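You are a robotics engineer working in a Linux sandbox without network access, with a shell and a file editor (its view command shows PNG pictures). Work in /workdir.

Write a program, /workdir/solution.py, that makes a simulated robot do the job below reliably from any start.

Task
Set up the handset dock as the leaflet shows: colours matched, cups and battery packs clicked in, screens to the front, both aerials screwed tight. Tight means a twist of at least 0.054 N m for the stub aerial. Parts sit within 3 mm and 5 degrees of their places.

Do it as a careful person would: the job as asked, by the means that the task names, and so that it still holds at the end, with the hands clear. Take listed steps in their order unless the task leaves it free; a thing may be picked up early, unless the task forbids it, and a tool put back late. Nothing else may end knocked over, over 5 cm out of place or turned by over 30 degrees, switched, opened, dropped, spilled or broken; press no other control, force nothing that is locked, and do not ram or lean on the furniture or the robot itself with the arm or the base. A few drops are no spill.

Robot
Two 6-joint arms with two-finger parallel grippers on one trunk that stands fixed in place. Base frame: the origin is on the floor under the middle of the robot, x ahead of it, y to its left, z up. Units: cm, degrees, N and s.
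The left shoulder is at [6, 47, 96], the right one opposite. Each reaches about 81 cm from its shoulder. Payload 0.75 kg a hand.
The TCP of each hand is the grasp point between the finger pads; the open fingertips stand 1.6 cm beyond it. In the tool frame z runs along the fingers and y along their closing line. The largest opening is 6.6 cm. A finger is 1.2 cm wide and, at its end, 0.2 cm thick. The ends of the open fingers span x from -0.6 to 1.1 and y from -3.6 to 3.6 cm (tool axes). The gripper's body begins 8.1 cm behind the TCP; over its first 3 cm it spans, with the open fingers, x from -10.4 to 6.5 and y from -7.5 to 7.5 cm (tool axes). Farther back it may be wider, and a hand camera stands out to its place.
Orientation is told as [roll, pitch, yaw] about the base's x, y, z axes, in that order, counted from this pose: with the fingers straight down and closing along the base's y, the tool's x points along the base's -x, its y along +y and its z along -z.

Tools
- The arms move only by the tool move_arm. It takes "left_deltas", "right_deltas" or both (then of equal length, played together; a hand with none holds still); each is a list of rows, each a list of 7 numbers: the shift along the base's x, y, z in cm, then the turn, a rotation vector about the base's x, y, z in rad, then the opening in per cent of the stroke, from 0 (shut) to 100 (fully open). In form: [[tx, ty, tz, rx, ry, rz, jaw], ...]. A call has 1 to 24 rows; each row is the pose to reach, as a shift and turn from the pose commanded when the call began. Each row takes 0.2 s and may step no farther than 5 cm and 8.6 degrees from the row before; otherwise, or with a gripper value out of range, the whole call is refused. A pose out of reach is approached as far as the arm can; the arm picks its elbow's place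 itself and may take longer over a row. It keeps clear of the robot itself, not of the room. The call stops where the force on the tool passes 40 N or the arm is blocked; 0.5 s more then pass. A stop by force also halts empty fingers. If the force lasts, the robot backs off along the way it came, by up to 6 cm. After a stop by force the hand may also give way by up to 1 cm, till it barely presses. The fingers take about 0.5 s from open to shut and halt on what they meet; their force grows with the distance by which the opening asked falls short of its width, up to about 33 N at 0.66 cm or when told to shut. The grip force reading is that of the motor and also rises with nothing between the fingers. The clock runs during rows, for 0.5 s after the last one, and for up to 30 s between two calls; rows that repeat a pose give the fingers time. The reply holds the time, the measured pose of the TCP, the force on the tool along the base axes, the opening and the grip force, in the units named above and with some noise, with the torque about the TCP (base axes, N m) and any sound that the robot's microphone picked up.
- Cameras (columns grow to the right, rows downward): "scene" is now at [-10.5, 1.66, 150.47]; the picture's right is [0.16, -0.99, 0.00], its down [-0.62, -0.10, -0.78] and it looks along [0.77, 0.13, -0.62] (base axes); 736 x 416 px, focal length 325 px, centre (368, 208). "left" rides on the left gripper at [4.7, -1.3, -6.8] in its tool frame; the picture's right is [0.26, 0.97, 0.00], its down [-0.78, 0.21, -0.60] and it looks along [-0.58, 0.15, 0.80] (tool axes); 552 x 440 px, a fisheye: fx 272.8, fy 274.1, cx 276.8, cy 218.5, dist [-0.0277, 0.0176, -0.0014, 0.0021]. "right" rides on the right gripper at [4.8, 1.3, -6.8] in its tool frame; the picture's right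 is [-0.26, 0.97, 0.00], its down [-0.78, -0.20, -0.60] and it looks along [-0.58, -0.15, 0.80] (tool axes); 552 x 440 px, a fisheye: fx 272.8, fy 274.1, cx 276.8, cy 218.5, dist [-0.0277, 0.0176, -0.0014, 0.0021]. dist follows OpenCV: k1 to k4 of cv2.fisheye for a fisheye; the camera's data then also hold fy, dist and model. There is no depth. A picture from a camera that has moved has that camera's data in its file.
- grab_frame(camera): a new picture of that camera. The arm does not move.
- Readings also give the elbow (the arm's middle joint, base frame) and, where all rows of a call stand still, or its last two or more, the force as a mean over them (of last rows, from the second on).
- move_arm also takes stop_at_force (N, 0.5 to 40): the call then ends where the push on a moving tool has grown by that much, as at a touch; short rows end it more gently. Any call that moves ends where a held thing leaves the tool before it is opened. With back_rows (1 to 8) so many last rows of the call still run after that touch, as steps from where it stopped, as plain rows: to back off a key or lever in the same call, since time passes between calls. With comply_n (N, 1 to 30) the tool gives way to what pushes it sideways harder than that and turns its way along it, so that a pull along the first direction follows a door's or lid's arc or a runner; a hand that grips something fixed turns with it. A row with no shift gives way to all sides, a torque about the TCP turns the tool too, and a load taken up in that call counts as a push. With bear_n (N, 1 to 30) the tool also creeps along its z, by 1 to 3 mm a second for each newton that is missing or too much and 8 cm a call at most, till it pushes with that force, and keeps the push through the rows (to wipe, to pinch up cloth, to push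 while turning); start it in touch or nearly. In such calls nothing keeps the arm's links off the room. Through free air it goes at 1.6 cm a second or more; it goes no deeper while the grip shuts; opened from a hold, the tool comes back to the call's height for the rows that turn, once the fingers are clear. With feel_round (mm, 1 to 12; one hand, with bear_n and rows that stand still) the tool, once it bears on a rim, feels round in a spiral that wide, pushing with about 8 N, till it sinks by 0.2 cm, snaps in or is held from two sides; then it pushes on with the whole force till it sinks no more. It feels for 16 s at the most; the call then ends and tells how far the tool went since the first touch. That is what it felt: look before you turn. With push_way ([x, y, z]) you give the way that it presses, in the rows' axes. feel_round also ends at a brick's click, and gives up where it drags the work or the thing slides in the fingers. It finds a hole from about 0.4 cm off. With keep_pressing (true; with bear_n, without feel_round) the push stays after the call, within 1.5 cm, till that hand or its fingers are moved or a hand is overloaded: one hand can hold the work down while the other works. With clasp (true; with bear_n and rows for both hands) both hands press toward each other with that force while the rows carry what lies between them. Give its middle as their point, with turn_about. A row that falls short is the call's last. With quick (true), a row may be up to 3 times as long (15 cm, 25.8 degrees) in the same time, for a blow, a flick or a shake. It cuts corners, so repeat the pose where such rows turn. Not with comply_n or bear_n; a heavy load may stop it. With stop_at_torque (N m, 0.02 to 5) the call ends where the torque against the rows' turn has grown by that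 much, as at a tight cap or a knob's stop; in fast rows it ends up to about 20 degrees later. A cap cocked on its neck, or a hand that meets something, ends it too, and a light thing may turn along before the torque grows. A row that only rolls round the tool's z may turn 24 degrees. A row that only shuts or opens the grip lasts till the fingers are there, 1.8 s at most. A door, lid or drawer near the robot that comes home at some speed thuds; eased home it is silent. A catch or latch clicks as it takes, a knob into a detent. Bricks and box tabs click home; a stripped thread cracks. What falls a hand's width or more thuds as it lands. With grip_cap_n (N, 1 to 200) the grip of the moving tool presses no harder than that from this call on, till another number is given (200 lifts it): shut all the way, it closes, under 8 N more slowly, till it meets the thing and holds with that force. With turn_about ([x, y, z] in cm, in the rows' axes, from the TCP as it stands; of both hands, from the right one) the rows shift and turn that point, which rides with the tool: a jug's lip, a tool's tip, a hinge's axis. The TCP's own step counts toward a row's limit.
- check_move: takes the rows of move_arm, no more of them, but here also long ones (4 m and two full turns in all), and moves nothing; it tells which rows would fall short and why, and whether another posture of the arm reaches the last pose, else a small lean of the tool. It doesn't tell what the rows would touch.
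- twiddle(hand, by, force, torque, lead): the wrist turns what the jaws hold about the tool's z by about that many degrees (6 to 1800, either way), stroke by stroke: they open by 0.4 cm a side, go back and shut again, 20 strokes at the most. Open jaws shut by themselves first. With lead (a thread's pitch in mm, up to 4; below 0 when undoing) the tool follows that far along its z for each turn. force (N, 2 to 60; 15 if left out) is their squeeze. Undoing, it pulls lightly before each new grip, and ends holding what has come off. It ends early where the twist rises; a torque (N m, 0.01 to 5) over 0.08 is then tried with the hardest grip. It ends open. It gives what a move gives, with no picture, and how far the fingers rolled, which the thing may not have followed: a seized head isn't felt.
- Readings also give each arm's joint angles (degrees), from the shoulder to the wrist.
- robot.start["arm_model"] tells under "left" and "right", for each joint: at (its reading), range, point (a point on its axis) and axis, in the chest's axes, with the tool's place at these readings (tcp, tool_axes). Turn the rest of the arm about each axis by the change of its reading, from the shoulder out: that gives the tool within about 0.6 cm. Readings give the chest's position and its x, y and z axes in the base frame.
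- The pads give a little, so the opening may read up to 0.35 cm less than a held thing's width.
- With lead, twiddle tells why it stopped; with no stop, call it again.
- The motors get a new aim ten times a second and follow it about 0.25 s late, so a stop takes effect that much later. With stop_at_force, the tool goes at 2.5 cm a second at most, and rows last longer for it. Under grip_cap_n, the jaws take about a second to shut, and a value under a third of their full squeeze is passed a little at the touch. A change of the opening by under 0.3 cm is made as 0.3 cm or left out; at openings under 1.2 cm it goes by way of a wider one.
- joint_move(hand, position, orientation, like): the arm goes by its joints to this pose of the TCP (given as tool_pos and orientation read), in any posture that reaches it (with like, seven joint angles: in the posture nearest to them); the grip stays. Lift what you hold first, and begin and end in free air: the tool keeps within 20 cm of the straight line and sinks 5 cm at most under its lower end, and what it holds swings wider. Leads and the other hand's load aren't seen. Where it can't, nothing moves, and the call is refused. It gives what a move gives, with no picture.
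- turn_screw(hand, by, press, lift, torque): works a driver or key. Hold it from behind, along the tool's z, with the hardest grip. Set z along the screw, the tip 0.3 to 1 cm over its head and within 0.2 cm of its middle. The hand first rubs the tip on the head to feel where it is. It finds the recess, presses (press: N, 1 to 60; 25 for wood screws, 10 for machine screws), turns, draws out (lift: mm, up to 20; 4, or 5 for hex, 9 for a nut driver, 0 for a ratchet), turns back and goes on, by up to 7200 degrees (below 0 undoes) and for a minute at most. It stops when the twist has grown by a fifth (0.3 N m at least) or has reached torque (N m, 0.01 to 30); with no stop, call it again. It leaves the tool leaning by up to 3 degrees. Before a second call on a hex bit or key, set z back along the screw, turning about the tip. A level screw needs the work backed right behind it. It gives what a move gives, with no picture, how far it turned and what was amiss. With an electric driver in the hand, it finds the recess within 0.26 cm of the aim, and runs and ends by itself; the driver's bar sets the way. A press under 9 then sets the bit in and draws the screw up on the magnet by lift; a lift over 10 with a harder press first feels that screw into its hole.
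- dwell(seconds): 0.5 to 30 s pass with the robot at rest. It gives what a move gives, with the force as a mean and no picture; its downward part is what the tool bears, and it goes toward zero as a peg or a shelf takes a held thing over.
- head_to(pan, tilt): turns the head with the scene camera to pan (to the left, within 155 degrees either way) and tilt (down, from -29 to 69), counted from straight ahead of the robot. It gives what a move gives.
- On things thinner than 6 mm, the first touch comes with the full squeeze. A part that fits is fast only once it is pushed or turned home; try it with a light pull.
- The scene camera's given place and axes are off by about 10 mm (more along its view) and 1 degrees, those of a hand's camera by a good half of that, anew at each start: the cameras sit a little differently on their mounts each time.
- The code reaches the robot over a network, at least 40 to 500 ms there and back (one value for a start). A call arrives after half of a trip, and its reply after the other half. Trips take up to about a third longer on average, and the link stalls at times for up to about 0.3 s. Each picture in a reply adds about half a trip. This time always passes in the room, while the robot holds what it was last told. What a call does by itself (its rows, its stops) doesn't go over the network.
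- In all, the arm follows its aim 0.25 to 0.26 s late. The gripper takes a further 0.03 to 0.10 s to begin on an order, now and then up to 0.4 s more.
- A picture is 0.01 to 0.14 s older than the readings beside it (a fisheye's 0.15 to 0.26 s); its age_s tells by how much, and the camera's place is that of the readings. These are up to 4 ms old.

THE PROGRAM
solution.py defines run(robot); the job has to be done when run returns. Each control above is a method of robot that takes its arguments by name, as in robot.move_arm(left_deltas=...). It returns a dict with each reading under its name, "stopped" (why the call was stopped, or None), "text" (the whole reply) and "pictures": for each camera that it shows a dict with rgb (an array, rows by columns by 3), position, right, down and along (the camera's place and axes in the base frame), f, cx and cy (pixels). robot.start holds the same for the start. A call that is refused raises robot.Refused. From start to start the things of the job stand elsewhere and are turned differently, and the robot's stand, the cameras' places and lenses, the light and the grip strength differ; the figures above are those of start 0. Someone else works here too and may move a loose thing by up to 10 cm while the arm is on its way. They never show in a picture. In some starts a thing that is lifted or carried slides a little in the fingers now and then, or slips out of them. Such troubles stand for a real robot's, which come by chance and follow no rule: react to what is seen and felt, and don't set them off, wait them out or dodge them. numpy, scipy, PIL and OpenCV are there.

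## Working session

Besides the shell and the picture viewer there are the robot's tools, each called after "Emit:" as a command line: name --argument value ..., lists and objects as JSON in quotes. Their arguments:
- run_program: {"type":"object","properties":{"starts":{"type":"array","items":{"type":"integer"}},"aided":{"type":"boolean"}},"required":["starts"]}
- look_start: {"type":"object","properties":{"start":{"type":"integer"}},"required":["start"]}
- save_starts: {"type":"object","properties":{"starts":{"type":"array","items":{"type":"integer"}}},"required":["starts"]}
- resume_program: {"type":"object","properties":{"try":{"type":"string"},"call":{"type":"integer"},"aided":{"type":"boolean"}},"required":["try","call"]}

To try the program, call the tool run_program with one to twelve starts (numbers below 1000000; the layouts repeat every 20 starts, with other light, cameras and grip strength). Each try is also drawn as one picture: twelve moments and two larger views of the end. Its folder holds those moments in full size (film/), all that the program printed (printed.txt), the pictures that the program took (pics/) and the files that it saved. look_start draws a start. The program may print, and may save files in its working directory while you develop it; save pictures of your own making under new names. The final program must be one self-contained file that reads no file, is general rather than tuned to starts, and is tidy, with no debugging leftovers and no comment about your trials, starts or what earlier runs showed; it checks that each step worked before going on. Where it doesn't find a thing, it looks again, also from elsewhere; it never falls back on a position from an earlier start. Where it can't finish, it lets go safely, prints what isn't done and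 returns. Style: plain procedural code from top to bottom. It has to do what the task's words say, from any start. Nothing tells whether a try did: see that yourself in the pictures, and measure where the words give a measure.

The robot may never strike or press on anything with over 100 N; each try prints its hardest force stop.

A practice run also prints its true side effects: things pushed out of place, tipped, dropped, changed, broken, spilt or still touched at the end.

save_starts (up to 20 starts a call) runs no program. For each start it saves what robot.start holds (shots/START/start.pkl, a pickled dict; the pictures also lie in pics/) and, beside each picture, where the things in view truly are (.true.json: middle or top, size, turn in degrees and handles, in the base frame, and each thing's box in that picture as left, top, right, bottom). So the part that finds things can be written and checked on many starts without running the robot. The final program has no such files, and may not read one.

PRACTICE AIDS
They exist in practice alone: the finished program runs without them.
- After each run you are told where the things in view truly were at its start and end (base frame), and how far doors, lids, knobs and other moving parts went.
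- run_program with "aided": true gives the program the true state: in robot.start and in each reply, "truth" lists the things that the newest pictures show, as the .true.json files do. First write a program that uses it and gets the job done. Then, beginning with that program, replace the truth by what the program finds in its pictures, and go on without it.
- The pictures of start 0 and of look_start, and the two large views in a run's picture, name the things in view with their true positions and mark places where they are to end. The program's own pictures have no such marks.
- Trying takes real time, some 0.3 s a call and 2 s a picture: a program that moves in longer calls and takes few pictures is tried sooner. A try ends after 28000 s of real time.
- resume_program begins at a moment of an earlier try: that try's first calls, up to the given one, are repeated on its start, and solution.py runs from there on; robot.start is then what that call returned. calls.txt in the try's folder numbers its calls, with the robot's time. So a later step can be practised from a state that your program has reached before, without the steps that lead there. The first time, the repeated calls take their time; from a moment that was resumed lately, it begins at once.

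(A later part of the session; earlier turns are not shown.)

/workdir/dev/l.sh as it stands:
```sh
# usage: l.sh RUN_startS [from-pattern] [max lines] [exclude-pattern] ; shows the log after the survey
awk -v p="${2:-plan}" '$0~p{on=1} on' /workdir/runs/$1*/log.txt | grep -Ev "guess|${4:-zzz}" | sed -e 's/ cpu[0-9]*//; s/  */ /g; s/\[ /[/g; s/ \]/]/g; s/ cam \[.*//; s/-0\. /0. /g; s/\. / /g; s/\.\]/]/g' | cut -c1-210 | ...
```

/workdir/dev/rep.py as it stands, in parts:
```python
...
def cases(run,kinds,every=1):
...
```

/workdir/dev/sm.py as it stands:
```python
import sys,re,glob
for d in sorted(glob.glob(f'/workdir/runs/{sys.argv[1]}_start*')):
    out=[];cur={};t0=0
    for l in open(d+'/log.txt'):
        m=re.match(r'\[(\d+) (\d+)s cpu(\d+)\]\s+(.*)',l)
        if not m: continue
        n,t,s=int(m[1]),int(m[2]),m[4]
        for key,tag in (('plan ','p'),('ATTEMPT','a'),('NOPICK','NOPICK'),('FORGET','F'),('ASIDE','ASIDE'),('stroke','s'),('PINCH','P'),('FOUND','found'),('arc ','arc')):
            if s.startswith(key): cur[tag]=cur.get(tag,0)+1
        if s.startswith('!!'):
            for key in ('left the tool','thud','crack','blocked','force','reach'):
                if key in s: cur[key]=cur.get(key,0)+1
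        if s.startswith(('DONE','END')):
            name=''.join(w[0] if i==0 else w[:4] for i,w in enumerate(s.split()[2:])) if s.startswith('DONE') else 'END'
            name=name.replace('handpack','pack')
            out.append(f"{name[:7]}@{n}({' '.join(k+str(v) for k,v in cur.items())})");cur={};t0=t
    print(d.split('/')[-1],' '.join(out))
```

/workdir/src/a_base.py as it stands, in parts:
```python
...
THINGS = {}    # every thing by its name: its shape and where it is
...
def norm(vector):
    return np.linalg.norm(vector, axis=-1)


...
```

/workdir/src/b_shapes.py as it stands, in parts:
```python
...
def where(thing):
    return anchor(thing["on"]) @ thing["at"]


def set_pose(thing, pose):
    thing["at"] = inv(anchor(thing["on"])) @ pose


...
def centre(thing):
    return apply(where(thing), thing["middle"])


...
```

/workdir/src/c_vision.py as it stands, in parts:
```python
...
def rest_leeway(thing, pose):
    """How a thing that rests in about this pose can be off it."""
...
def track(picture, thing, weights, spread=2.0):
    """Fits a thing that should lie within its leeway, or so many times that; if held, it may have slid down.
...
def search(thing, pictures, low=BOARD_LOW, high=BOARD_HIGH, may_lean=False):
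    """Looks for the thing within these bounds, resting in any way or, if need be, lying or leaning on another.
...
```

```bash
cd /workdir; python3 dev/sm.py 029 2>&1 | sed 's/tdockan.*ypack[^ ]*//' | cut -c1-260; sed -n '/DONE the left aerial/,$p' runs/029_start122/log.txt | sed 's/  */ /g; s/ cpu[0-9]*//; s/\[ /[/g' | grep -v "fit .*dock\|TRUTH dock\|final" | cut -c1-170 | head -90
```

```text
029_start120  gstyl@682(p1 a1) ystyl@710(p1 a1) bstyl@742(p1 a1) laeri@1086(p2 a7 arc1 s44) raeri@1344(p1 a1 arc1 s42) END@1346()
029_start122  gstyl@584(p1 a1) ystyl@613(p1 a1) bstyl@645(p1 a1) laeri@783(p2 a1 arc1 s17) raeri@1135(p2 a2 arc3 s49 F2 found1 left the tool7) END@1137()
029_start123  gstyl@521(p1 a1) ystyl@554(p1 a1) bstyl@588(p1 a1) laeri@728(p2 a1 arc1 s17) raeri@844(p1 a2 arc1 s15) END@847()
029_start126  gstyl@573(p1 a1) ystyl@602(p1 a1) bstyl@649(p2 NOPICK1 a1) laeri@825(p2 a1 arc1 s26) raeri@961(p1 a2 arc1 s18) END@964()
029_start127  gstyl@727(p1 a1) ystyl@761(p2 NOPICK1 a1) bstyl@903(p3 a5 ASIDE1 F2 found1 NOPICK1) laeri@1176(p2 a1 arc1 s42) raeri@1403(p1 a1 arc1 s39) END@1405()
029_start128  gstyl@551(p1 a1) ystyl@580(p1 a1) bstyl@611(p1 a1) laeri@811(p2 a2 arc1 s26) raeri@965(p1 a2 arc1 s20) END@967()
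029_start129  gstyl@627(p1 a1) ystyl@656(p1 a1) bstyl@691(p2 NOPICK1 a1) laeri@960(p2 a2 arc1 s39) raeri@1171(p1 a1 arc1 s36) END@1173()
029_start131  gstyl@666(p1 a1) ystyl@695(p1 a1) bstyl@729(p1 a1) laeri@1041(p2 a1 arc1 s47) raeri@1263(p1 a1 arc1 s37) END@1265()
029_start132  gstyl@595(p1 a1) ystyl@622(p1 a1) bstyl@655(p1 a1) laeri@867(p2 a1 arc1 s32) raeri@979(p1 a2 arc1 s15) END@982()
029_start134  gstyl@596(p1 a1) ystyl@624(p1 a1) bstyl@655(p1 a1) laeri@952(p2 a1 arc1 s47) raeri@1163(p1 a1 arc1 s36) END@1165()
029_start137  gstyl@546(p1 a1) ystyl@577(p1 a1) bstyl@610(p1 a1) laeri@801(p2 a1 arc1 s26) raeri@936(p1 a1 arc1 s19) END@939()
029_start138  gstyl@546(p1 a1) ystyl@577(p1 a1) bstyl@608(p1 a1) laeri@743(p2 a1 arc1 s17) raeri@855(p1 a2 arc1 s15) END@858()
[783 1433s] DONE the left aerial
[787 1445s] DOCK [-0.01 0.04 0.03 -0. -0. 0. ]
[787 1445s] plan aerial 2 right total 1.09 pick 0.01 place 0.84 to [4.48 -14.73 7.85] [0. -0. 1.] grasp [-0.01 0. 5.98] dir [-0.21 0.15 -0.97] [-0.26 0.02 -0.97] [35. 48.
[790 1454s] fit 291 [790] | aerial 2 0.93 100 [-0.06 0.06 -0. ] [-0. 0. 0.8] cam [0. -0. 0.05] [0. -0. -0.]
[790 1454s] TRUTH aerial 2 [-3. -38.5 4.6] mine-true [-0.04 0.05 -0.01] yaw 0.0 tilt 0
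[794 1458s] fit 292 [794] | aerial 2 0.95 106 [0.01 0.02 0. ] [-0.1 -0. -2.2] cam [-0. -0. -0.07] [0. -0. 0.]
[794 1458s] TRUTH aerial 2 [-3. -38.5 4.6] mine-true [-0.03 0.07 -0. ] yaw 0.0 tilt 0
[801 1468s] fit 293 [801] | aerial 2 0.92 52 [0.12 -0.01 -0.04] [-0.3 1.1 -0.1] cam [-0. 0. 0.] [0. 0. -0.]
[801 1468s] TRUTH aerial 2 [4.5 -14.6 13.4] mine-true [0.02 0.01 -0.03] yaw 33.0 tilt 1
[801 1468s] ATTEMPT aerial 2 right [0. 0. 0.] [0. 0. 0.]
[804 1471s] fit 295 [804] | aerial 2 0.84 51 [-0.03 -0.05 -0.06] [0.1 0.5 -0. ] cam [0. 0. 0.] [0. -0. -0.]
[804 1471s] TRUTH aerial 2 [4.6 -14.8 9.9] mine-true [0.02 0.05 -0.2 ] yaw 33.0 tilt 2
[808 1476s] hover [0.05 -0.04 1.02] [0. 0.1 -0. ] F [5. 4. -2.] gap 1.04
[809 1477s] lower 0.29 0 [0.14 0.04 0.51] [0.3 -0.4 -0.1] F [0. -1. 6.] gap 1.04
[810 1478s] lower 0.30 1.5 [0.14 0.06 0.5 ] [0.1 -0. -0. ] F [-3. -3. 6.] gap 1.04
[811 1478s] fit 297 [811] | aerial 2 0.71 43 [0.06 0.01 0.02] [0.3 -0.3 -0. ] cam [-0. -0. -0.] [-0. 0. 0.]
[811 1478s] TRUTH aerial 2 [4.6 -14.8 8.6] mine-true [0.06 0.06 -0.22] yaw 33.0 tilt 2
[811 1478s] fit 298 [811] | aerial 2 0.10 17 [-0.05 0.01 0.05] [0.2 0.5 -0. ] cam [0. -0. -0.] [-0. -0. 0.]
[811 1478s] TRUTH aerial 2 [4.6 -14.8 8.6] mine-true [-1.51 0.56 1.63] yaw 33.0 tilt 2
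[811 1478s] fit 299 [811] | aerial 2 0.43 49 [-0.24 -0.12 -0.06] [-0.7 1.1 -0.1] cam [0. 0. 0.] [0. -0. -0.]
[811 1478s] TRUTH aerial 2 [4.6 -14.8 8.6] mine-true [-0.02 0.08 -0.95] yaw 33.0 tilt 2
[811 1478s] fit 300 [811] | aerial 2 0.71 34 [0.26 0.07 -0.13] [1.4 -4. 0.3] cam [-0. -0. 0.] [-0. 0. 0.]
[811 1478s] TRUTH aerial 2 [4.6 -14.8 8.6] mine-true [-0.44 0.24 1.16] yaw 33.0 tilt 2
[811 1478s] fit 301 [811] | aerial 2 0.62 36 [0.19 0.02 -0.11] [0.1 -1.6 0.1] cam [-0. -0. 0.] [-0. 0. 0.]
[811 1478s] TRUTH aerial 2 [4.6 -14.8 8.6] mine-true [-0.77 0.29 0.47] yaw 33.0 tilt 2
[811 1478s] fit 302 [811] | aerial 2 0.72 52 [0.01 0.02 0.16] [0.8 1.3 -0. ] cam [-0. -0. -0.] [-0. -0. 0.]
[811 1478s] TRUTH aerial 2 [4.6 -14.8 8.6] mine-true [0.03 0.07 -0.68] yaw 33.0 tilt 2
[811 1478s] fit 303 [811] | aerial 2 0.70 51 [0.11 -0.03 0.09] [0. 0.6 -0. ] cam [-0. 0. -0.] [0. 0. -0.]
[811 1478s] TRUTH aerial 2 [4.6 -14.8 8.6] mine-true [0.15 0.03 -1.35] yaw 33.0 tilt 2
[811 1478s] fit 304 [811] | aerial 2 0.66 55 [0.01 -0.03 0.06] [0. 0.3 0. ] cam [0. 0. -0.] [0. -0. -0.]
[811 1478s] TRUTH aerial 2 [4.6 -14.8 8.6] mine-true [0.06 0.02 -1.98] yaw 33.0 tilt 2
[811 1478s] fit 305 [811] | aerial 2 0.63 64 [0.02 -0.01 0.07] [1.2 -1.6 0. ] cam [-0. 0. -0.] [-0. 0. -0.]
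[811 1478s] TRUTH aerial 2 [4.6 -14.8 8.6] mine-true [0.09 0.05 -2.57] yaw 33.0 tilt 2
[811 1478s] fit 306 [811] | aerial 2 0.65 59 [0.04 -0.01 0.03] [1.4 -2.4 0.1] cam [-0. 0. -0.] [-0. 0. -0.]
[811 1478s] TRUTH aerial 2 [4.6 -14.8 8.6] mine-true [0.12 0.05 -3.21] yaw 33.0 tilt 2
[811 1478s] fit 307 [811] | aerial 2 0.57 60 [0.07 -0.01 0.04] [1.6 -2.3 0.1] cam [-0. 0. -0.] [-0. 0. -0.]
[811 1478s] TRUTH aerial 2 [4.6 -14.8 8.6] mine-true [0.17 0.05 -3.8 ] yaw 33.0 tilt 2
[811 1478s] fit 308 [811] | aerial 2 0.52 56 [0.06 -0.01 0.03] [1.7 -2.3 0.1] cam [-0. 0. -0.] [-0. 0. -0.]
[811 1478s] TRUTH aerial 2 [4.6 -14.8 8.6] mine-true [0.18 0.06 -4.41] yaw 33.0 tilt 2
[811 1478s] ON [0.18 0.07 0.51] [0.5 -0.3 -0. ] F [-3. -3. 6.] gap 1.04
[811 1478s] arc 20 120
[813 1487s] stroke -0.06 -99.84 99.78 0 [-0.07, 0.11, 0.1] 1.04 [0. 0. 0.] 33.0
[815 1489s] fit 311 [815] | aerial 2 0.19 103 [0.12 -0.03 0.12] [-0.7 -2.5 -0. ] cam [-0. 0. -0.] [0. 0. 0.]
[815 1489s] TRUTH aerial 2 [5. -15.1 8.5] mine-true [-0.5 0.34 -0.11] yaw -67.0 tilt 6
[815 1489s] fit 312 [815] | aerial 2 0.79 75 [0.11 -0.06 -0.02] [-1.3 -1.8 0. ] cam [-0. 0. 0.] [0. 0. 0.]
[815 1489s] TRUTH aerial 2 [5. -15.1 8.5] mine-true [-0.05 0.02 -0.34] yaw -67.0 tilt 6
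[815 1489s] fit 313 [815] | aerial 2 0.69 78 [0.11 -0.09 0.12] [-1.4 -2. 0. ] cam [-0. 0. -0.] [0. 0. 0.]
[815 1489s] TRUTH aerial 2 [5. -15.1 8.5] mine-true [-0.21 -0.05 -0.97] yaw -67.0 tilt 6
[815 1489s] fit 314 [815] | aerial 2 0.20 88 [-0.02 0.01 0.01] [0.7 1.3 0. ] cam [0. -0. -0.] [-0. -0. -0.]
[815 1489s] TRUTH aerial 2 [5. -15.1 8.5] mine-true [-0.18 -0.03 0.29] yaw -67.0 tilt 6
[815 1489s] fit 315 [815] | aerial 2 0.30 89 [-0.01 -0.03 -0.14] [-0.2 1.5 0. ] cam [0. 0. 0.] [0. -0. 0.]
[815 1489s] TRUTH aerial 2 [5. -15.1 8.5] mine-true [-0.12 0.26 -0.22] yaw -67.0 tilt 6
[815 1489s] free [-0.22 -0.37 -0.28] [0.6 7.8 -0.4] F [7. 4. -1.] gap 2.44
[818 1502s] stroke 20.2 -99.66 99.78 0 [-0.03, 0.1, 0.11] 0.0 [0.11 -0.04 0. ] 25.8
[820 1503s] fit 317 [820] | aerial 2 0.05 98 [-0.03 -0.01 -0.06] [-0.2 0.7 -0. ] cam [0. 0. 0.] [0. -0. -0.]
[820 1503s] TRUTH aerial 2 [11. -13.9 0.6] mine-true [-6.64 -0.85 7.6 ] yaw -43.0 tilt 92
[820 1503s] fit 318 [820] | aerial 2 0.00 75 [-0. 0.01 0.02] [0.1 0.1 0. ] cam [0. -0. -0.] [-0. -0. -0.]
[820 1503s] TRUTH aerial 2 [11. -13.9 0.6] mine-true [-7.19 -0.55 8.32] yaw -43.0 tilt 92
[820 1503s] fit 319 [820] | aerial 2 0.00 92 [0. -0.01 -0.03] [-0.2 -0.1 -0. ] cam [-0. 0. 0.] [0. 0. 0.]
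[820 1503s] TRUTH aerial 2 [11. -13.9 0.6] mine-true [-6.58 -1.02 6.12] yaw -43.0 tilt 92
[820 1503s] fit 320 [820] | aerial 2 0.00 69 [-0. -0.01 -0.03] [-0.2 0.1 -0. ] cam [0. 0. 0.] [0. -0. 0.]
[820 1503s] TRUTH aerial 2 [11. -13.9 0.6] mine-true [-7. -0.99 7.63] yaw -43.0 tilt 92
[820 1503s] fit 321 [820] | aerial 2 0.00 97 [-0.01 0. -0. ] [0.1 0.1 0. ] cam [0. -0. 0.] [-0. -0. -0.]
[820 1503s] TRUTH aerial 2 [11. -13.9 0.6] mine-true [-6.51 -1.02 6.86] yaw -43.0 tilt 92
[820 1503s] free [0. -0. 0.42] [0. 0. 0.] F [7. 5. -2.] gap 2.41
[823 1518s] stroke 20.32 -99.64 99.78 0 [-0.02, 0.07, 0.09] 0.0 [0.11 -0.03 0. ] 19.0
[825 1519s] fit 323 [825] | aerial 2 0.06 99 [-0.02 -0.01 -0.06] [-0.3 0.7 0. ] cam [0. 0. 0.] [0. -0. -0.]
[825 1519s] TRUTH aerial 2 [11. -13.9 0.6] mine-true [-6.62 -0.86 7.6 ] yaw -43.0 tilt 92
[825 1519s] fit 324 [825] | aerial 2 0.00 70 [0. 0. 0.01] [0.1 0. 0. ] cam [-0. -0. -0.] [-0. 0. -0.]
[825 1519s] TRUTH aerial 2 [11. -13.9 0.6] mine-true [-6.87 -1.08 7.33] yaw -43.0 tilt 92
[825 1519s] fit 325 [825] | aerial 2 0.01 70 [-0. -0.01 -0.03] [-0.2 -0. -0. ] cam [0. 0. 0.] [0. -0. 0.]
[825 1519s] TRUTH aerial 2 [11. -13.9 0.6] mine-true [-6.95 -0.9 6.35] yaw -43.0 tilt 92
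[825 1519s] fit 326 [825] | aerial 2 0.00 77 [-0. -0.01 -0.03] [-0.2 0.2 -0. ] cam [0. 0. 0.] [0. -0. 0.]
[825 1519s] TRUTH aerial 2 [11. -13.9 0.6] mine-true [-7. -0.57 7.31] yaw -43.0 tilt 92
[825 1519s] fit 327 [825] | aerial 2 0.04 73 [-0. -0.01 -0.05] [-0.2 0.1 -0. ] cam [0. 0. 0.] [0. -0. 0.]
[825 1519s] TRUTH aerial 2 [11. -13.9 0.6] mine-true [-5.83 -1.15 6.32] yaw -43.0 tilt 92
[825 1519s] free [0. -0. 0.42] [-0. 0. 0.] F [8. 5. -2.] gap 2.41
[829 1528s] DOCK [-0.02 0.02 0.02 -0. -0. 0. ]
[830 1528s] fit 330 [830] | aerial 2 0.04 42 [-0.02 -0.04 -0. ] [-0.3 0.2 0. ] cam [0. 0. 0.] [0. -0. 0.]
[830 1528s] TRUTH aerial 2 [11. -13.9 0.6] mine-true [-6.53 -0.88 7.47] yaw -43.0 tilt 92
[830 1528s] fit 331 [830] | aerial 2 0.00 0 [0. 0. 0.] [0. 0. 0.] cam [0. 0. 0.] [0. 0. 0.]
[830 1528s] TRUTH aerial 2 [11. -13.9 0.6] mine-true [-6.55 0.26 7.25] yaw -43.0 tilt 92
[830 1528s] fit 332 [830] | aerial 2 0.00 0 [0. 0. 0.] [0. 0. 0.] cam [0. 0. 0.] [0. 0. 0.]
[830 1528s] TRUTH aerial 2 [11. -13.9 0.6] mine-true [-5.1 -0.44 6.68] yaw -43.0 tilt 92
[830 1528s] fit 333 [830] | aerial 2 0.00 0 [0. 0. 0.] [0. 0. 0.] cam [0. 0. 0.] [0. 0. 0.]
[830 1528s] TRUTH aerial 2 [11. -13.9 0.6] mine-true [-6.13 -0.02 7.3 ] yaw -43.0 tilt 92
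[830 1528s] fit 334 [830] | aerial 2 0.00 0 [0. 0. 0.] [0. 0. 0.] cam [0. 0. 0.] [0. 0. 0.]
[830 1528s] TRUTH aerial 2 [11. -13.9 0.6] mine-true [-5.7 -0.46 7.97] yaw -43.0 tilt 92
[832 1534s] fit 336 [832] | aerial 2 0.00 29 [0.02 0.02 0.01] [0.1 -0.1 -0. ] cam [-0. -0. -0.] [-0. 0. 0.]
[832 1534s] TRUTH aerial 2 [11. -13.9 0.6] mine-true [-6.56 -0.81 7.47] yaw -43.0 tilt 92
```

```bash
cd /workdir; cat > dev/on.py <<'E'
import sys,re,glob,numpy as np
v=lambda s:np.array(s.split(),float)
for d in sorted(sum([glob.glob(f'/workdir/runs/{a}_start*') for a in sys.argv[1:]],[])):
    out=[];tr=None;act=False;dz=None
    for l in open(d+'/log.txt'):
        if 'plan aerial' in l: out=[];errs=[]
        if 'ATTEMPT aerial' in l: act=True;out.append('|')
        m=re.search(r'TRUTH +aerial \d \[(.*?)\] mine-true \[(.*?)\]',l)
        if m and (tr is None or tr[2]!=l.split()[0]): tr=v(m[1]),v(m[2]),l.split()[0];errs.append(tr[1][2])
        m=re.search(r'TRUTH +dock \[(.*?)\] mine-true \[(.*?)\]',l)
        if m: dz=v(m[2])[2]
        m=re.search(r'lower 0\.\d\d \S+ \[(.*?)\]',l)
        if m and act: out.append(f'{v(m[1])[2]:.2f}')
        m=re.search(r' ON \[(.*?)\]',l)
        if m and tr is not None: out.append(f'ON {v(m[1])} true {tr[0][2]-7.8:.1f} dz {dz}')
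        if '] arc' in l and act: print(d[-12:].split('/')[-1],' '.join(out)[-110:],'errs',' '.join(f'{e:.2f}' for e in errs[:4]+errs[4:][-1:]));act=False
E
python3 dev/on.py 026 027 028 029; sed -n '/DONE the left aerial/,$p' runs/029_start122/log.txt | sed 's/  */ /g; s/ cpu[0-9]*//; s/\[ /[/g' | grep "dock" | head -10
```

```text
027_start61 | 0.88 0.87 0.87 | 0.51 0.50 ON [-0.05  0.05  0.49] true 0.4 dz -0.02 errs 0.00 0.00 0.02 0.05 0.10
027_start61 | 0.30 0.31 ON [0.08 0.22 0.44] true 0.4 dz -0.01 errs -0.00 0.00 0.09 0.16 0.07
027_start62 | 0.83 0.78 0.45 0.45 ON [-0.04  0.01  0.49] true 0.4 dz -0.01 errs 0.00 0.00 0.02 0.05 0.08
027_start62 6 0.66 | 0.53 0.20 ON [-0.07  0.05  0.2 ] true 0.4 dz -0.0 | 0.56 0.55 ON [ 0.06 -0.08  0.55] true 0.8 dz -0.0 errs -0.00 0.00 -0.10 -0.02 -0.22
027_start64 | 0.46 0.46 ON [-0.05 -0.02  0.47] true 0.4 dz -0.02 errs 0.00 0.00 0.00 0.01 0.06
027_start64 71 0.71 | 0.68 0.68 0.68 | 0.68 0.68 0.69 | 0.64 0.63 0.63 | 0.42 0.25 ON [-0.05 -0.    0.29] true 0.4 dz 0.02 errs 0.00 0.01 0.02 -0.03 -0.06
027_start65 | 0.55 0.54 ON [-0.04  0.03  0.53] true 0.4 dz -0.02 errs -0.00 0.00 0.02 0.09 0.11
027_start65 73 | 0.81 0.82 0.82 | 0.84 0.84 0.83 | 0.77 0.78 0.76 | 0.76 0.44 0.43 ON [-0.01  0.08  0.39] true 0.4 dz 0.04 errs 0.01 0.01 0.07 0.09 0.14
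027_start70 | 0.46 0.44 ON [-0.03 -0.02  0.41] true 0.4 dz -0.01 errs -0.00 0.00 0.06 0.05 -0.03
027_start70 | 0.41 0.40 ON [-0.03  0.08  0.41] true 0.4 dz 0.0 errs 0.01 0.01 0.06 0.05 0.04
027_start71 | 0.90 0.87 0.85 | 0.83 0.52 0.51 ON [-0.06  0.08  0.52] true 0.4 dz -0.06 errs -0.00 0.00 0.05 0.05 0.06
027_start71 | 0.82 0.82 0.81 | 0.66 0.46 0.43 ON [-0.02  0.    0.44] true 0.4 dz -0.03 errs 0.02 0.02 0.03 0.04 0.11
027_start73 | 0.84 0.83 0.83 | 0.77 0.76 0.39 0.39 ON [-0.02 -0.05  0.46] true 0.4 dz -0.02 errs 0.00 0.01 -0.04 0.04 0.01
027_start73 | 0.39 0.39 ON [ 0.04 -0.04  0.41] true 0.4 dz 0.01 errs -0.00 0.00 0.00 0.04 0.05
027_start74 | 0.87 0.84 0.54 0.54 ON [-0.05  0.07  0.54] true 0.4 dz -0.01 errs 0.00 0.00 0.08 0.14 0.12
027_start74 | 0.78 0.78 0.79 | 0.44 0.43 ON [-0.02  0.03  0.42] true 0.4 dz -0.0 errs 0.01 0.01 0.07 0.08 0.07
027_start75 | 0.79 0.45 0.46 ON [-0.03  0.    0.43] true 0.4 dz -0.01 errs -0.00 0.00 -0.07 0.03 -0.00
027_start75 | 0.76 0.76 0.75 | 0.69 0.38 0.37 ON [-0.08  0.03  0.37] true 0.4 dz 0.02 errs 0.00 0.00 0.07 0.10 0.05
027_start76 | 0.52 0.52 ON [-0.03 -0.01  0.45] true 0.4 dz -0.01 errs 0.00 0.00 -0.03 0.06 0.07
027_start76 | 0.67 0.26 0.26 ON [-0.02  0.09  0.3 ] true 0.4 dz 0.0 errs 0.02 0.03 -0.02 -0.04 -0.04
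027_start79 | 0.83 0.53 0.53 ON [-0.05 -0.02  0.48] true 0.4 dz -0.02 errs 0.00 0.00 0.01 0.07 0.12
027_start79 | 0.37 0.36 ON [-0.07  0.06  0.31] true 0.4 dz -0.02 errs 0.00 0.00 0.01 0.01 -0.06
028_start77 | 0.93 0.93 0.93 | 0.55 0.54 ON [-0.05  0.02  0.51] true 0.4 dz -0.02 errs -0.00 -0.00 0.09 0.14 0.11
028_start77 | 0.87 0.56 0.56 ON [ 0.11 -0.07  0.59] true 0.4 dz -0.0 errs 0.01 0.02 0.16 0.15 0.21
028_start82 | 0.51 0.52 ON [0.01 0.03 0.57] true 0.4 dz -0.02 errs -0.00 -0.00 0.03 0.06 0.15
028_start82 | 0.95 0.94 0.91 | 0.95 0.95 0.95 | 0.96 0.96 0.96 | 0.89 0.58 0.58 ON [ 0.07 -0.2   0.55] true 0.4 dz 0.07 errs 0.30 0.38 0.08 0.16 0.26
028_start85 | 0.49 0.47 ON [-0.04  0.02  0.52] true 0.4 dz -0.01 errs -0.00 0.00 0.03 0.03 0.10
028_start85 | 0.37 0.37 ON [0.02 0.1  0.36] true 0.4 dz -0.01 errs 0.00 0.01 0.02 -0.04 -0.06
028_start88 | 0.77 0.44 0.44 ON [-0.04 -0.01  0.46] true 0.4 dz -0.01 errs -0.01 -0.01 0.03 0.03 0.06
028_start88 | 0.50 0.41 ON [-0.06  0.04  0.38] true 0.4 dz 0.04 errs 0.00 0.00 0.08 -0.02 0.09
029_start120  true 0.4 dz -0.01 | 0.95 0.93 0.93 | 0.97 0.96 0.96 | 0.60 0.58 0.58 ON [-0.12  0.12  0.61] true 0.4 dz -0.01 errs 0.00 0.00 0.18 0.12 0.14
029_start120 | 0.49 0.49 ON [0.03 0.04 0.41] true 0.4 dz 0.01 errs 0.01 0.01 -0.05 0.11 0.12
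029_start122 | 0.47 0.47 ON [-0.04 -0.01  0.46] true 0.4 dz -0.01 errs -0.00 0.00 0.03 0.02 0.05
029_start122 | 0.51 0.50 ON [0.18 0.07 0.51] true 0.8 dz 0.02 errs -0.01 -0.00 -0.03 -0.20 -0.22
029_start122 | 0.64 0.41 0.42 ON [-0.01  0.08  0.44] true 0.4 dz 0.03 errs 0.04 0.07 0.05 -0.05 0.03
029_start123 | 0.81 0.76 0.45 0.45 ON [-0.03  0.    0.44] true 0.4 dz -0.02 errs 0.00 0.00 0.11 0.04 0.03
029_start123 | 0.79 0.78 0.78 | 0.69 0.40 0.40 ON [-0.01  0.01  0.36] true 0.4 dz 0.01 errs -0.01 -0.00 -0.04 0.01 0.01
029_start126 | 0.43 0.42 ON [-0.03 -0.04  0.44] true 0.4 dz -0.01 errs -0.00 -0.00 -0.01 -0.00 0.01
029_start126 | 0.81 0.80 0.81 | 0.63 0.47 0.46 ON [0.13 0.07 0.55] true 0.4 dz -0.01 errs 0.01 0.01 0.15 0.17 0.14
029_start127 | 0.84 0.50 0.49 ON [-0.05  0.05  0.51] true 0.4 dz -0.01 errs 0.00 0.00 0.18 0.08 0.13
029_start127 | 0.42 0.40 ON [0.   0.01 0.44] true 0.4 dz -0.01 errs 0.02 0.02 0.12 0.15 0.09
029_start128 | 0.91 0.91 0.91 | 0.46 0.45 ON [-0.01  0.05  0.44] true 0.4 dz -0.02 errs -0.00 -0.00 0.03 0.07 0.04
029_start128 | 0.73 0.72 0.72 | 0.70 0.38 0.38 ON [-0.04  0.12  0.38] true 0.4 dz -0.01 errs 0.01 0.02 0.06 -0.00 0.03
029_start129 | 0.87 0.86 0.86 | 0.83 0.78 0.47 0.48 ON [-0.02  0.    0.48] true 0.4 dz -0.01 errs 0.00 0.00 0.05 0.04 0.01
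029_start129 | 0.46 0.46 ON [ 0.   -0.05  0.43] true 0.4 dz 0.01 errs 0.00 0.01 -0.00 0.08 0.04
029_start131 | 0.49 0.49 ON [-0.04  0.04  0.5 ] true 0.4 dz 0.0 errs -0.00 0.00 0.08 0.09 0.07
029_start131 | 0.44 0.42 ON [-0.01  0.06  0.42] true 0.4 dz 0.02 errs 0.01 0.02 0.12 0.14 0.11
029_start132 | 0.38 0.36 ON [-0.02 -0.05  0.39] true 0.4 dz -0.02 errs -0.00 -0.00 0.02 0.03 -0.05
029_start132 | 0.85 0.85 0.85 | 0.54 0.44 ON [ 0.05 -0.05  0.51] true 0.4 dz 0.0 errs -0.00 0.00 0.11 0.10 0.08
029_start134 | 0.83 0.50 0.50 errs 
029_start134 | 0.81 0.48 0.48 errs 
029_start137 | 0.79 0.47 0.48 ON [-0.02  0.01  0.49] true 0.4 dz -0.02 errs 0.00 -0.00 0.03 0.07 0.07
029_start137 | 0.67 0.38 0.38 ON [-0.2   0.02  0.37] true 0.4 dz -0.01 errs -0.01 -0.00 0.02 0.08 0.06
029_start138 | 0.78 0.47 0.47 ON [-0.05 -0.01  0.45] true 0.4 dz -0.02 errs 0.00 0.01 0.15 0.12 0.04
029_start138 | 0.69 0.68 0.69 | 0.62 0.28 0.29 ON [-0.11 -0.01  0.28] true 0.4 dz 0.03 errs -0.01 -0.01 -0.01 -0.02 -0.06
[787 1445s] fit 290 [787] | dock 0.94 686 [0.11 0.03 -0. ] [0. -0. -0.] cam [-0. -0. 0.06] [-0. -0. -0.]
[787 1445s] TRUTH dock [-0.1 0. 2. ] mine-true [0.09 0.04 0.01] yaw 0.0 tilt 0
[801 1468s] fit 294 [801] | dock 0.91 330 [-0.01 -0.05 0. ] [-0. -0. -0.1] cam [0. 0.02 -0.06] [0. -0. -0.]
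[801 1468s] TRUTH dock [-0.1 0. 2. ] mine-true [0.08 -0.01 0.01] yaw 0.0 tilt 0
[804 1471s] fit 296 [804] | dock 0.92 268 [-0. -0.02 0. ] [-0. 0. 0.1] cam [0. 0.01 -0.04] [0.1 -0. -0. ]
[804 1471s] TRUTH dock [-0.1 0. 2. ] mine-true [0.08 -0.03 0.02] yaw 0.0 tilt 0
[811 1478s] fit 309 [811] | dock 0.93 243 [0.02 0.03 0. ] [-0. 0. 0.] cam [-0.01 -0.01 -0.02] [0.1 -0. 0. ]
[811 1478s] TRUTH dock [-0.1 0. 2. ] mine-true [0.1 -0. 0.02] yaw 0.0 tilt 0
[815 1489s] fit 310 [815] | dock 0.88 209 [-0.08 0.05 -0. ] [0. -0. -0.1] cam [0. -0. 0.] [0. 0. -0.]
[815 1489s] TRUTH dock [-0.1 0. 2. ] mine-true [0.02 0.05 0.01] yaw 0.0 tilt 0
```

```bash
cd /workdir; sed -n '/DONE the left aerial/,$p' runs/029_start122/log.txt | sed 's/  */ /g; s/ cpu[0-9]*//; s/\[ /[/g' | grep -E "plan|FOUND|arc|stroke|!!|ON |DOCK|LEFT|DONE" | sed -n '8,200p' | cut -c1-215
```

```text
[823 1518s] stroke 20.32 -99.64 99.78 0 [-0.02, 0.07, 0.09] 0.0 [0.11 -0.03 0. ] 19.0
[829 1528s] DOCK [-0.02 0.02 0.02 -0. -0. 0. ]
[839 1556s] DOCK [-0.05 -0.06 0.02 -0. -0. 0. ]
[846 1577s] FOUND aerial 2 [11. -13.86] 0.67 [11. -13.86 0.64] [1. 0. -0.04]
[846 1577s] plan aerial 2 right total 4.76 pick 0.88 place 3.82 to [4.43 -14.84 7.84] [0. -0. 1.] grasp [0.48 0. 5.5 ] dir [-0.03 0.03 -1. ] [-0.36 0.93 -0. ] [14. 59. 78. 89. 94. -138.]
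[872 1628s] ON [-0.01 0.08 0.44] [-0.3 -0.1 0.3] F [-6. -3. 6.] gap 1.04
[872 1628s] arc 10 45
[874 1632s] stroke 0.19 -34.59 34.78 0 [0.15, -0.04, 0.09] 1.04 [0. 0. 0.] 32.6
[879 1642s] stroke 10.05 -34.72 79.55 0 [0.13, -0.05, 0.15] 1.04 [0.05 -0.02 -0. ] 24.3
[884 1652s] stroke 9.94 -34.64 124.13 0 [0.14, -0.05, 0.11] 1.04 [0.06 -0.02 -0. ] 24.3
[890 1662s] stroke 10.16 -34.41 168.71 0 [0.16, -0.06, 0.09] 1.04 [0.03 -0.04 0. ] 24.0
[895 1670s] stroke 9.93 -34.74 213.38 0 [0.15, -0.03, 0.07] 1.01 [0.05 -0.02 0. ] 25.2
[900 1678s] stroke 10.18 -34.59 258.15 0 [0.22, -0.12, 0.04] 1.04 [0.06 -0.03 0. ] 25.3
[905 1687s] stroke 10.12 -34.44 302.72 0 [0.12, -0.09, 0.11] 1.04 [0.02 -0.03 0. ] 24.1
[910 1695s] stroke 10.18 -34.59 347.49 0 [0.17, -0.05, 0.02] 1.04 [0.04 -0.04 0. ] 26.3
[915 1703s] stroke 10.15 -34.81 392.45 0 [0.15, -0.07, 0.07] 1.04 [0.03 -0.04 0. ] 23.8
[920 1712s] stroke 10.27 -34.68 437.4 0 [0.13, -0.07, 0.06] 1.04 [0.02 -0.04 0. ] 24.6
[925 1720s] stroke 10.42 -34.72 482.54 0 [0.23, -0.07, 0.02] 1.04 [0. -0.04 0. ] 24.3
[930 1728s] stroke 10.24 -34.71 527.49 0 [0.14, -0.08, 0.02] 1.04 [0. -0.04 0. ] 24.5
[935 1738s] stroke 10.19 -34.66 572.34 0 [0.18, -0.03, 0.09] 1.04 [-0.01 -0.07 0. ] 23.9
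[940 1746s] stroke 10.17 -34.58 617.08 0 [0.17, 0.01, 0.09] 1.01 [-0.06 -0.07 0. ] 25.7
[945 1755s] stroke 10.38 -34.67 662.13 0 [0.2, -0.06, 0.01] 1.04 [-0.07 -0.13 0. ] 24.3
[950 1764s] stroke 10.19 -34.45 706.77 0 [0.1, 0.06, 0.05] 1.01 [-0.09 -0.07 0. ] 25.2
[955 1772s] stroke 10.14 -34.6 751.51 0 [0.16, -0.04, 0.07] 1.04 [-0.08 -0.05 0. ] 25.4
[960 1780s] stroke 10.09 -34.66 796.26 0 [0.22, -0.03, 0.08] 1.04 [-0.06 -0.06 0. ] 24.9
[965 1788s] stroke 10.33 -34.62 841.21 0 [0.14, -0.11, 0.07] 1.04 [-0.07 -0.07 0. ] 23.8
[970 1797s] stroke 10.05 -34.7 885.96 0 [0.21, -0.08, 0.05] 1.04 [-0.07 -0.08 0. ] 24.2
[975 1806s] stroke 10.3 -34.63 930.89 0 [0.19, -0.04, 0.04] 1.01 [-0.09 -0.1 0. ] 24.2
[980 1813s] stroke 10.32 -34.91 976.12 0 [0.22, -0.01, -0.01] 1.04 [-0.11 -0.06 0. ] 24.3
[985 1822s] stroke 10.19 -34.74 1021.05 0 [0.19, 0.0, 0.04] 0.98 [-0.14 -0.1 0. ] 25.5
[991 1832s] stroke 10.17 -34.85 1066.07 0 [0.13, 0.01, 0.0] 1.04 [-0.14 -0.09 0. ] 24.3
[996 1841s] stroke 10.23 -34.7 1110.99 0 [0.17, -0.05, 0.05] 1.01 [-0.17 -0.09 0. ] 25.3
[1001 1849s] stroke 9.99 -34.94 1155.93 0 [0.21, -0.06, -0.01] 1.04 [-0.16 -0.09 0. ] 23.8
[1006 1858s] stroke 10.22 -34.8 1200.95 0 [0.26, 0.01, 0.0] 1.04 [-0.18 -0.11 0. ] 23.8
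[1011 1866s] stroke 10.17 -34.86 1245.97 0 [0.17, 0.01, 0.04] 1.01 [-0.17 -0.09 0. ] 24.9
[1016 1874s] stroke 10.14 -34.98 1291.09 0 [0.19, -0.03, 0.02] 1.04 [-0.18 -0.1 0. ] 24.7
[1021 1882s] stroke 10.22 -34.59 1335.91 0 [-0.11, 0.18, 0.02] 1.01 [-0.19 -0.07 0. ] 25.1
[1028 1892s] stroke 9.98 -35.15 1381.04 0 [0.18, -0.04, -0.01] 1.04 [-0.18 -0.08 0. ] 24.5
[1033 1901s] stroke 10.35 -34.86 1426.25 0 [0.2, -0.04, 0.07] 1.04 [-0.2 -0.16 0. ] 24.4
[1038 1910s] !! move_arm stopped in row 7 (right hand): the held thing left the tool; the commanded pose is now the measured one ['stopped in row 7 (right hand): the held thing left the tool; the commanded pose is n
[1038 1910s] stroke 10.48 -35.15 1471.88 0 [0.08, -0.12, -0.01] 0.0 [0. -0.04 0. ] 23.4
[1044 1918s] !! move_arm stopped in row 3 (right hand): the torque grew by the amount asked; the commanded pose is now the measured one ['stopped in row 3 (right hand): the torque grew by the amount asked; the comma
[1044 1918s] stroke 10.11 7.89 1491.88 1 [0.0, -0.11, -0.23] 1.06 [-0.03 -0.11 0. ] 23.5
[1049 1925s] !! move_arm stopped in row 7 (right hand): the held thing left the tool; the commanded pose is now the measured one ['stopped in row 7 (right hand): the held thing left the tool; the commanded pose is n
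[1049 1925s] stroke 10.51 -27.1 1529.49 0 [-0.04, -0.09, -0.06] 0.0 [-0.06 -0.02 0. ] 14.1
[1056 1935s] !! move_arm stopped in row 7 (right hand): the held thing left the tool; the commanded pose is now the measured one ['stopped in row 7 (right hand): the held thing left the tool; the commanded pose is n
[1056 1935s] stroke 10.27 -31.12 1570.87 0 [0.09, -0.11, 0.0] 0.0 [-0.02 -0.17 0. ] 12.5
[1063 1946s] stroke 10.53 -34.11 1615.51 0 [0.18, -0.05, 0.06] 1.06 [-0.05 -0.31 0. ] 26.9
[1068 1955s] stroke 10.73 -34.32 1660.56 0 [0.15, -0.02, 0.09] 1.06 [0.09 -0.26 0. ] 23.7
[1074 1965s] !! move_arm stopped in row 7 (right hand): the held thing left the tool; the commanded pose is now the measured one ['stopped in row 7 (right hand): the held thing left the tool; the commanded pose is n
[1074 1965s] stroke 10.37 -27.73 1698.66 0 [0.11, -0.09, 0.01] 0.0 [0.04 -0.1 0. ] 6.5
[1081 1975s] !! move_arm stopped in row 7 (right hand): the held thing left the tool; the commanded pose is now the measured one ['stopped in row 7 (right hand): the held thing left the tool; the commanded pose is n
[1081 1975s] stroke 10.33 -31.84 1740.83 0 [-0.06, 0.01, -0.06] 0.0 [0.03 -0.2 0. ] 13.8
[1088 1985s] !! move_arm stopped in row 4 (right hand): the held thing left the tool; the commanded pose is now the measured one ['stopped in row 4 (right hand): the held thing left the tool; the commanded pose is n
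[1088 1985s] stroke 10.24 -12.35 1763.42 0 [-0.03, 0.03, -0.08] 0.0 [-0.12 -0.26 0. ] 25.5
[1095 1993s] !! move_arm stopped in row 2 (right hand): the torque grew by the amount asked; the commanded pose is now the measured one ['stopped in row 2 (right hand): the torque grew by the amount asked; the comma
[1095 1993s] stroke 10.43 8.7 1783.42 1 [0.01, -0.08, -0.23] 1.04 [-0.23 -0.24 -0. ] 26.0
[1100 2000s] !! move_arm stopped in row 5 (right hand): the held thing left the tool; the commanded pose is now the measured one ['stopped in row 5 (right hand): the held thing left the tool; the commanded pose is n
[1100 2000s] stroke 10.56 -17.6 1811.58 0 [0.18, -0.05, -0.01] 0.0 [-0.36 -0.25 -0. ] 14.5
[1107 2012s] stroke 9.69 -33.89 1811.58 0 [0.11, 0.06, 0.08] 0.0 [-0.6 -0.43 0. ] 26.1
[1112 2021s] stroke 9.88 -33.98 1811.58 0 [0.05, 0.07, 0.06] 0.0 [-0.6 -0.43 0. ] 0.0
[1121 2042s] DOCK [1.56 0.19 0.04 0. -0. 0.12]
[1122 2042s] LEFT [0.09 0.18 -0.18] [1.5 0.3 0. ] F [-0. 0. -4.] M [0.01, -0.02, 0.08] gap 2.41
[1129 2060s] arc -5 45
[1131 2066s] stroke 0.01 -49.38 1860.96 0 [-0.14, 0.18, 0.2] 0.84 [0. 0. 0.] 26.2
[1135 2071s] DONE the right aerial
```

```bash
cd /workdir; sed -n '/DONE the yellow stylus/,/DONE the blue stylus/p' runs/029_start127/log.txt | sed 's/  */ /g; s/ cpu[0-9]*//; s/\[ /[/g' | awk '/TRUTH/{k=$1 $4; if(k==p) next; p=k} {print}' | grep -vE " fit |guess|rough|TRUTH dock" | cut -c1-200 | awk 'NR<=42 || /plan|ATTEMPT|ASIDE|FOUND|FORGET|NOPICK|LEFT|DONE/'
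```

```text
[761 1319s] DONE the yellow stylus
[761 1319s] plan blue stylus right total 1.11 pick 0.05 place 0.63 to [-3.63 6.09 5.69] [-0. -0. 1.] grasp [0.01 0. 6.79] dir [0.28 0.61 -0.74] [0.61 0.35 -0.71] [53. 58. 49. -28. 33. 42.]
[764 1327s] TRUTH blue stylus [-10. -35.5 5.3] mine-true [-0.34 -0.26 0.15] yaw -3.0 tilt 12
[769 1333s] TRUTH blue stylus [-10. -35.5 5.3] mine-true [-0.28 -0.19 0.21] yaw -3.0 tilt 12
[778 1352s] TRUTH blue stylus [-3.3 6.7 11.7] mine-true [-0.32 -0.08 -0.03] yaw -38.0 tilt 3
[778 1352s] ATTEMPT blue stylus right [0. 0. 0.] [0. 0. 0.]
[782 1356s] TRUTH blue stylus [-3.1 6.3 9.3] mine-true [-0.39 -0.04 -0.12] yaw -38.0 tilt 3
[783 1359s] hover [0.02 -0.09 2.48] [-0.1 0. -0.5] F [-13. -15. -1.] gap 0.62
[784 1360s] lower 1.74 0 [0.02 0.07 1.84] [-0. 0. 0.1] F [1. 2. 2.] gap 0.62
[785 1361s] lower 0.86 0 [0.34 0.33 1.74] [0.6 -0.8 0.3] F [-1. -3. 6.] gap 0.62
[786 1362s] lower 0.86 3 [0.43 0.41 1.71] [0.9 -1.1 0.2] F [-2. -3. 9.] gap 0.62
[787 1363s] lower 0.86 7 [0.42 0.34 1.69] [0.8 -0.9 0.1] F [-0. -1. 13.] gap 0.62
[789 1366s] ATTEMPT blue stylus right [0. 0. 0.] [0. 0. 0.]
[791 1367s] TRUTH blue stylus [-3.5 6. 9.2] mine-true [-0.1 0.17 -0.49] yaw -35.0 tilt 10
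[797 1375s] hover [-0. 0.05 2.55] [0.1 0.1 -0.1] F [9. 9. 0.] gap 0.64
[798 1376s] lower 1.74 0 [0.1 0.06 2.11] [0.2 -0.2 0. ] F [2. 2. 3.] gap 0.64
[799 1377s] lower 1.74 1.5 [0.03 -0.05 1.65] [-0.1 -0.2 0.2] F [3. 4. 3.] gap 0.64
[800 1378s] lower 0.86 0 [0.08 0.04 1.64] [0.1 -0.3 0.2] F [-9. -11. 6.] gap 0.62
[801 1379s] lower 0.86 3 [0.18 0.13 1.62] [0.3 -0.5 -0. ] F [-8. -10. 7.] gap 0.62
[802 1380s] lower 0.86 7 [0.21 0.16 1.6 ] [0.5 -0.4 -0.1] F [6. 7. 12.] gap 0.62
[804 1383s] ATTEMPT blue stylus right [0. 0. 0.] [0. 0. 0.]
[806 1384s] TRUTH blue stylus [-3.5 5.9 9.2] mine-true [-0.11 0.09 -0.45] yaw -35.0 tilt 10
[807 1386s] hover [0.07 -0.02 2.57] [-0.2 -0. 0.4] F [13. 16. -2.] gap 0.62
[808 1387s] lower 1.74 0 [0.16 0.22 2.36] [0.4 -0.4 0.2] F [3. 3. 3.] gap 0.62
[809 1388s] lower 1.74 1.5 [0.1 -0.01 1.69] [-0. -0.4 0.4] F [-1. -2. 4.] gap 0.62
[810 1390s] lower 0.86 0 [0.21 0.24 1.68] [0.5 -0.7 0.5] F [3. 2. 3.] gap 0.62
[811 1391s] lower 0.86 3 [0.27 0.3 1.65] [0.8 -0.9 0.2] F [0. -1. 6.] gap 0.62
[812 1392s] lower 0.86 7 [0.17 0.16 1.64] [0.6 -0.5 -0. ] F [-4. -6. 13.] gap 0.62
[814 1395s] ASIDE blue stylus 0.62
[817 1406s] TRUTH blue stylus [-13.2 -12.4 6.5] mine-true [0.3 0.24 0.28] yaw 7.0 tilt 96
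[822 1412s] down [-0.07 -0.23 -0.02] [-0.1 -0.3 -0.2] F [-8. -4. 9.] M [-0.63, -0.15, -0.47] gap 0.62
[823 1414s] down [-0.15 -0.03 -0.06] [-0.2 0.1 0. ] F [-6. -3. 10.] M [-0.82, -0.14, -0.61] gap 0.62
[824 1415s] down [-0.22 0.04 -0.09] [0. 0.3 -0. ] F [-11. -7. 13.] M [-0.98, -0.18, -0.89] gap 0.62
[828 1420s] FORGET blue stylus
[831 1430s] DOCK [0.05 0.14 0. -0. 0. 0. ]
[831 1430s] FORGET blue stylus
[844 1470s] FOUND blue stylus [-12.44 -12.19] 0.04 [-12.44 -12.19 0.55] [1. 0. 0.02]
[844 1470s] plan blue stylus right total 5.5 pick 0.35 place 0.35 to [-12.5 -12. 0.52] [1. 0. 0.] grasp [0.58 0. 6. ] dir [-0.01 -0.02 -1. ] [0. 0. -1.] [44. 46. 73. 3. 59. 102.]
[847 1486s] TRUTH blue stylus [-12.4 -12.2 0.5] mine-true [-0.05 0.04 0.12] yaw 57.0 tilt 89
[850 1489s] TRUTH blue stylus [-12.4 -12.2 0.5] mine-true [-0.1 0.06 0.22] yaw 57.0 tilt 89
[855 1495s] NOPICK blue stylus 3.1
[857 1499s] plan blue stylus right total 2.7 pick 1.56 place 0.98 to [-3.56 6.15 5.69] [-0. -0. 1.] grasp [0.02 0. 8.99] dir [0.1 0.15 -0.98] [0.93 0.25 -0.26] [60. 61. 58. -96. 43. 115.]
[871 1533s] ATTEMPT blue stylus right [0. 0. 0.] [0. 0. 0.]
[886 1552s] ATTEMPT blue stylus right [0. 0. 0.] [0. 0. 0.]
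[903 1570s] LEFT [-0.02 -0.06 0.05] [-0. 1.1 0. ] F [7. 11. -5.] M [0.04, -0.1, -0.08] gap 3.4
[903 1570s] DONE the blue stylus
```

```bash
cd /workdir; df -h . | tail -1; du -sh runs/029_start120/pics; cat > dev/sty.py <<'E'
"""replay the pre-pick looks at styli with the present leeway"""
from rep import *
E=[]
for run in sorted(glob.glob(f'/workdir/runs/{sys.argv[1]}*')):
    run=os.path.basename(run);prev={};out=[]
    L=open(f'/workdir/runs/{run}/log.txt').read()
    for n,name,k,c,hand,w,load,tilt in cases(run,['stylus']):
        p=load();t=THINGS[name]
        if t['on'] is not None or c[2]<4: continue
        second=name in prev and n-prev[name][0]<8
        if second: set_pose(t,prev[name][1])
        e0=centre(t)-c;r=track(p,t,rest_leeway(t,where(t)),1 if second else 3);e=centre(t)-c;prev[name]=n,where(t)
        E.append((second,norm(e[:2])));out.append(f"{'' if second else '| '+name[0]+' %.2f>'%norm(e0[:2])}{norm(e[:2]):.2f}{'' if r else '!'}")
    print(run,*out)
E=np.array(E)
for s in 0,1: print(np.percentile(E[E[:,0]==s,1],[50,75,90,100]))
E
cd dev; python3 sty.py 029
```

```text
/dev/vda        252G  3.2G   78G   4% /
80M	runs/029_start120/pics
029_start120 | g 0.49>0.17 0.34 | y 0.49>0.20 0.15 | b 0.56>0.09 0.29
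029_start122 | g 0.52>0.21 0.14 | y 0.50>0.20 0.14 | b 0.50>0.10 0.10
029_start123 | g 0.47>0.12 0.11 | y 0.48>0.19 0.12 | b 0.49>0.05 0.16
029_start126 | g 0.46>0.10 0.22 | y 0.49>0.19 0.18 | b 0.53>0.33 0.14 0.05 0.21
029_start127 | g 0.47>0.26 0.45 | y 0.60>0.15 0.19 0.43 | b 0.61>0.43 0.34
029_start128 | g 0.42>0.24 0.11 | y 0.50>0.34 0.16 | b 0.52>0.15 0.14
029_start129 | g 0.49>0.13 0.20 | y 0.82>0.25 0.09 | b 0.21>0.27 0.23 0.22
029_start131 | g 0.47>0.16 0.34 | y 0.49>0.09 0.38 | b 0.51>0.35 0.37
029_start132 | g 0.39>0.17 0.17 | y 0.38>0.28 0.24 | b 0.45>0.28 0.30
029_start134
029_start137 | g 0.47>0.23 0.13 | y 0.46>0.41 0.25 | b 0.47>0.26 0.22
029_start138 | g 0.55>0.10 0.05 | y 0.53>0.13 0.18 | b 0.57>0.20 0.17
[0.2  0.26 0.34 0.43]
[0.18 0.25 0.35 0.45]
```

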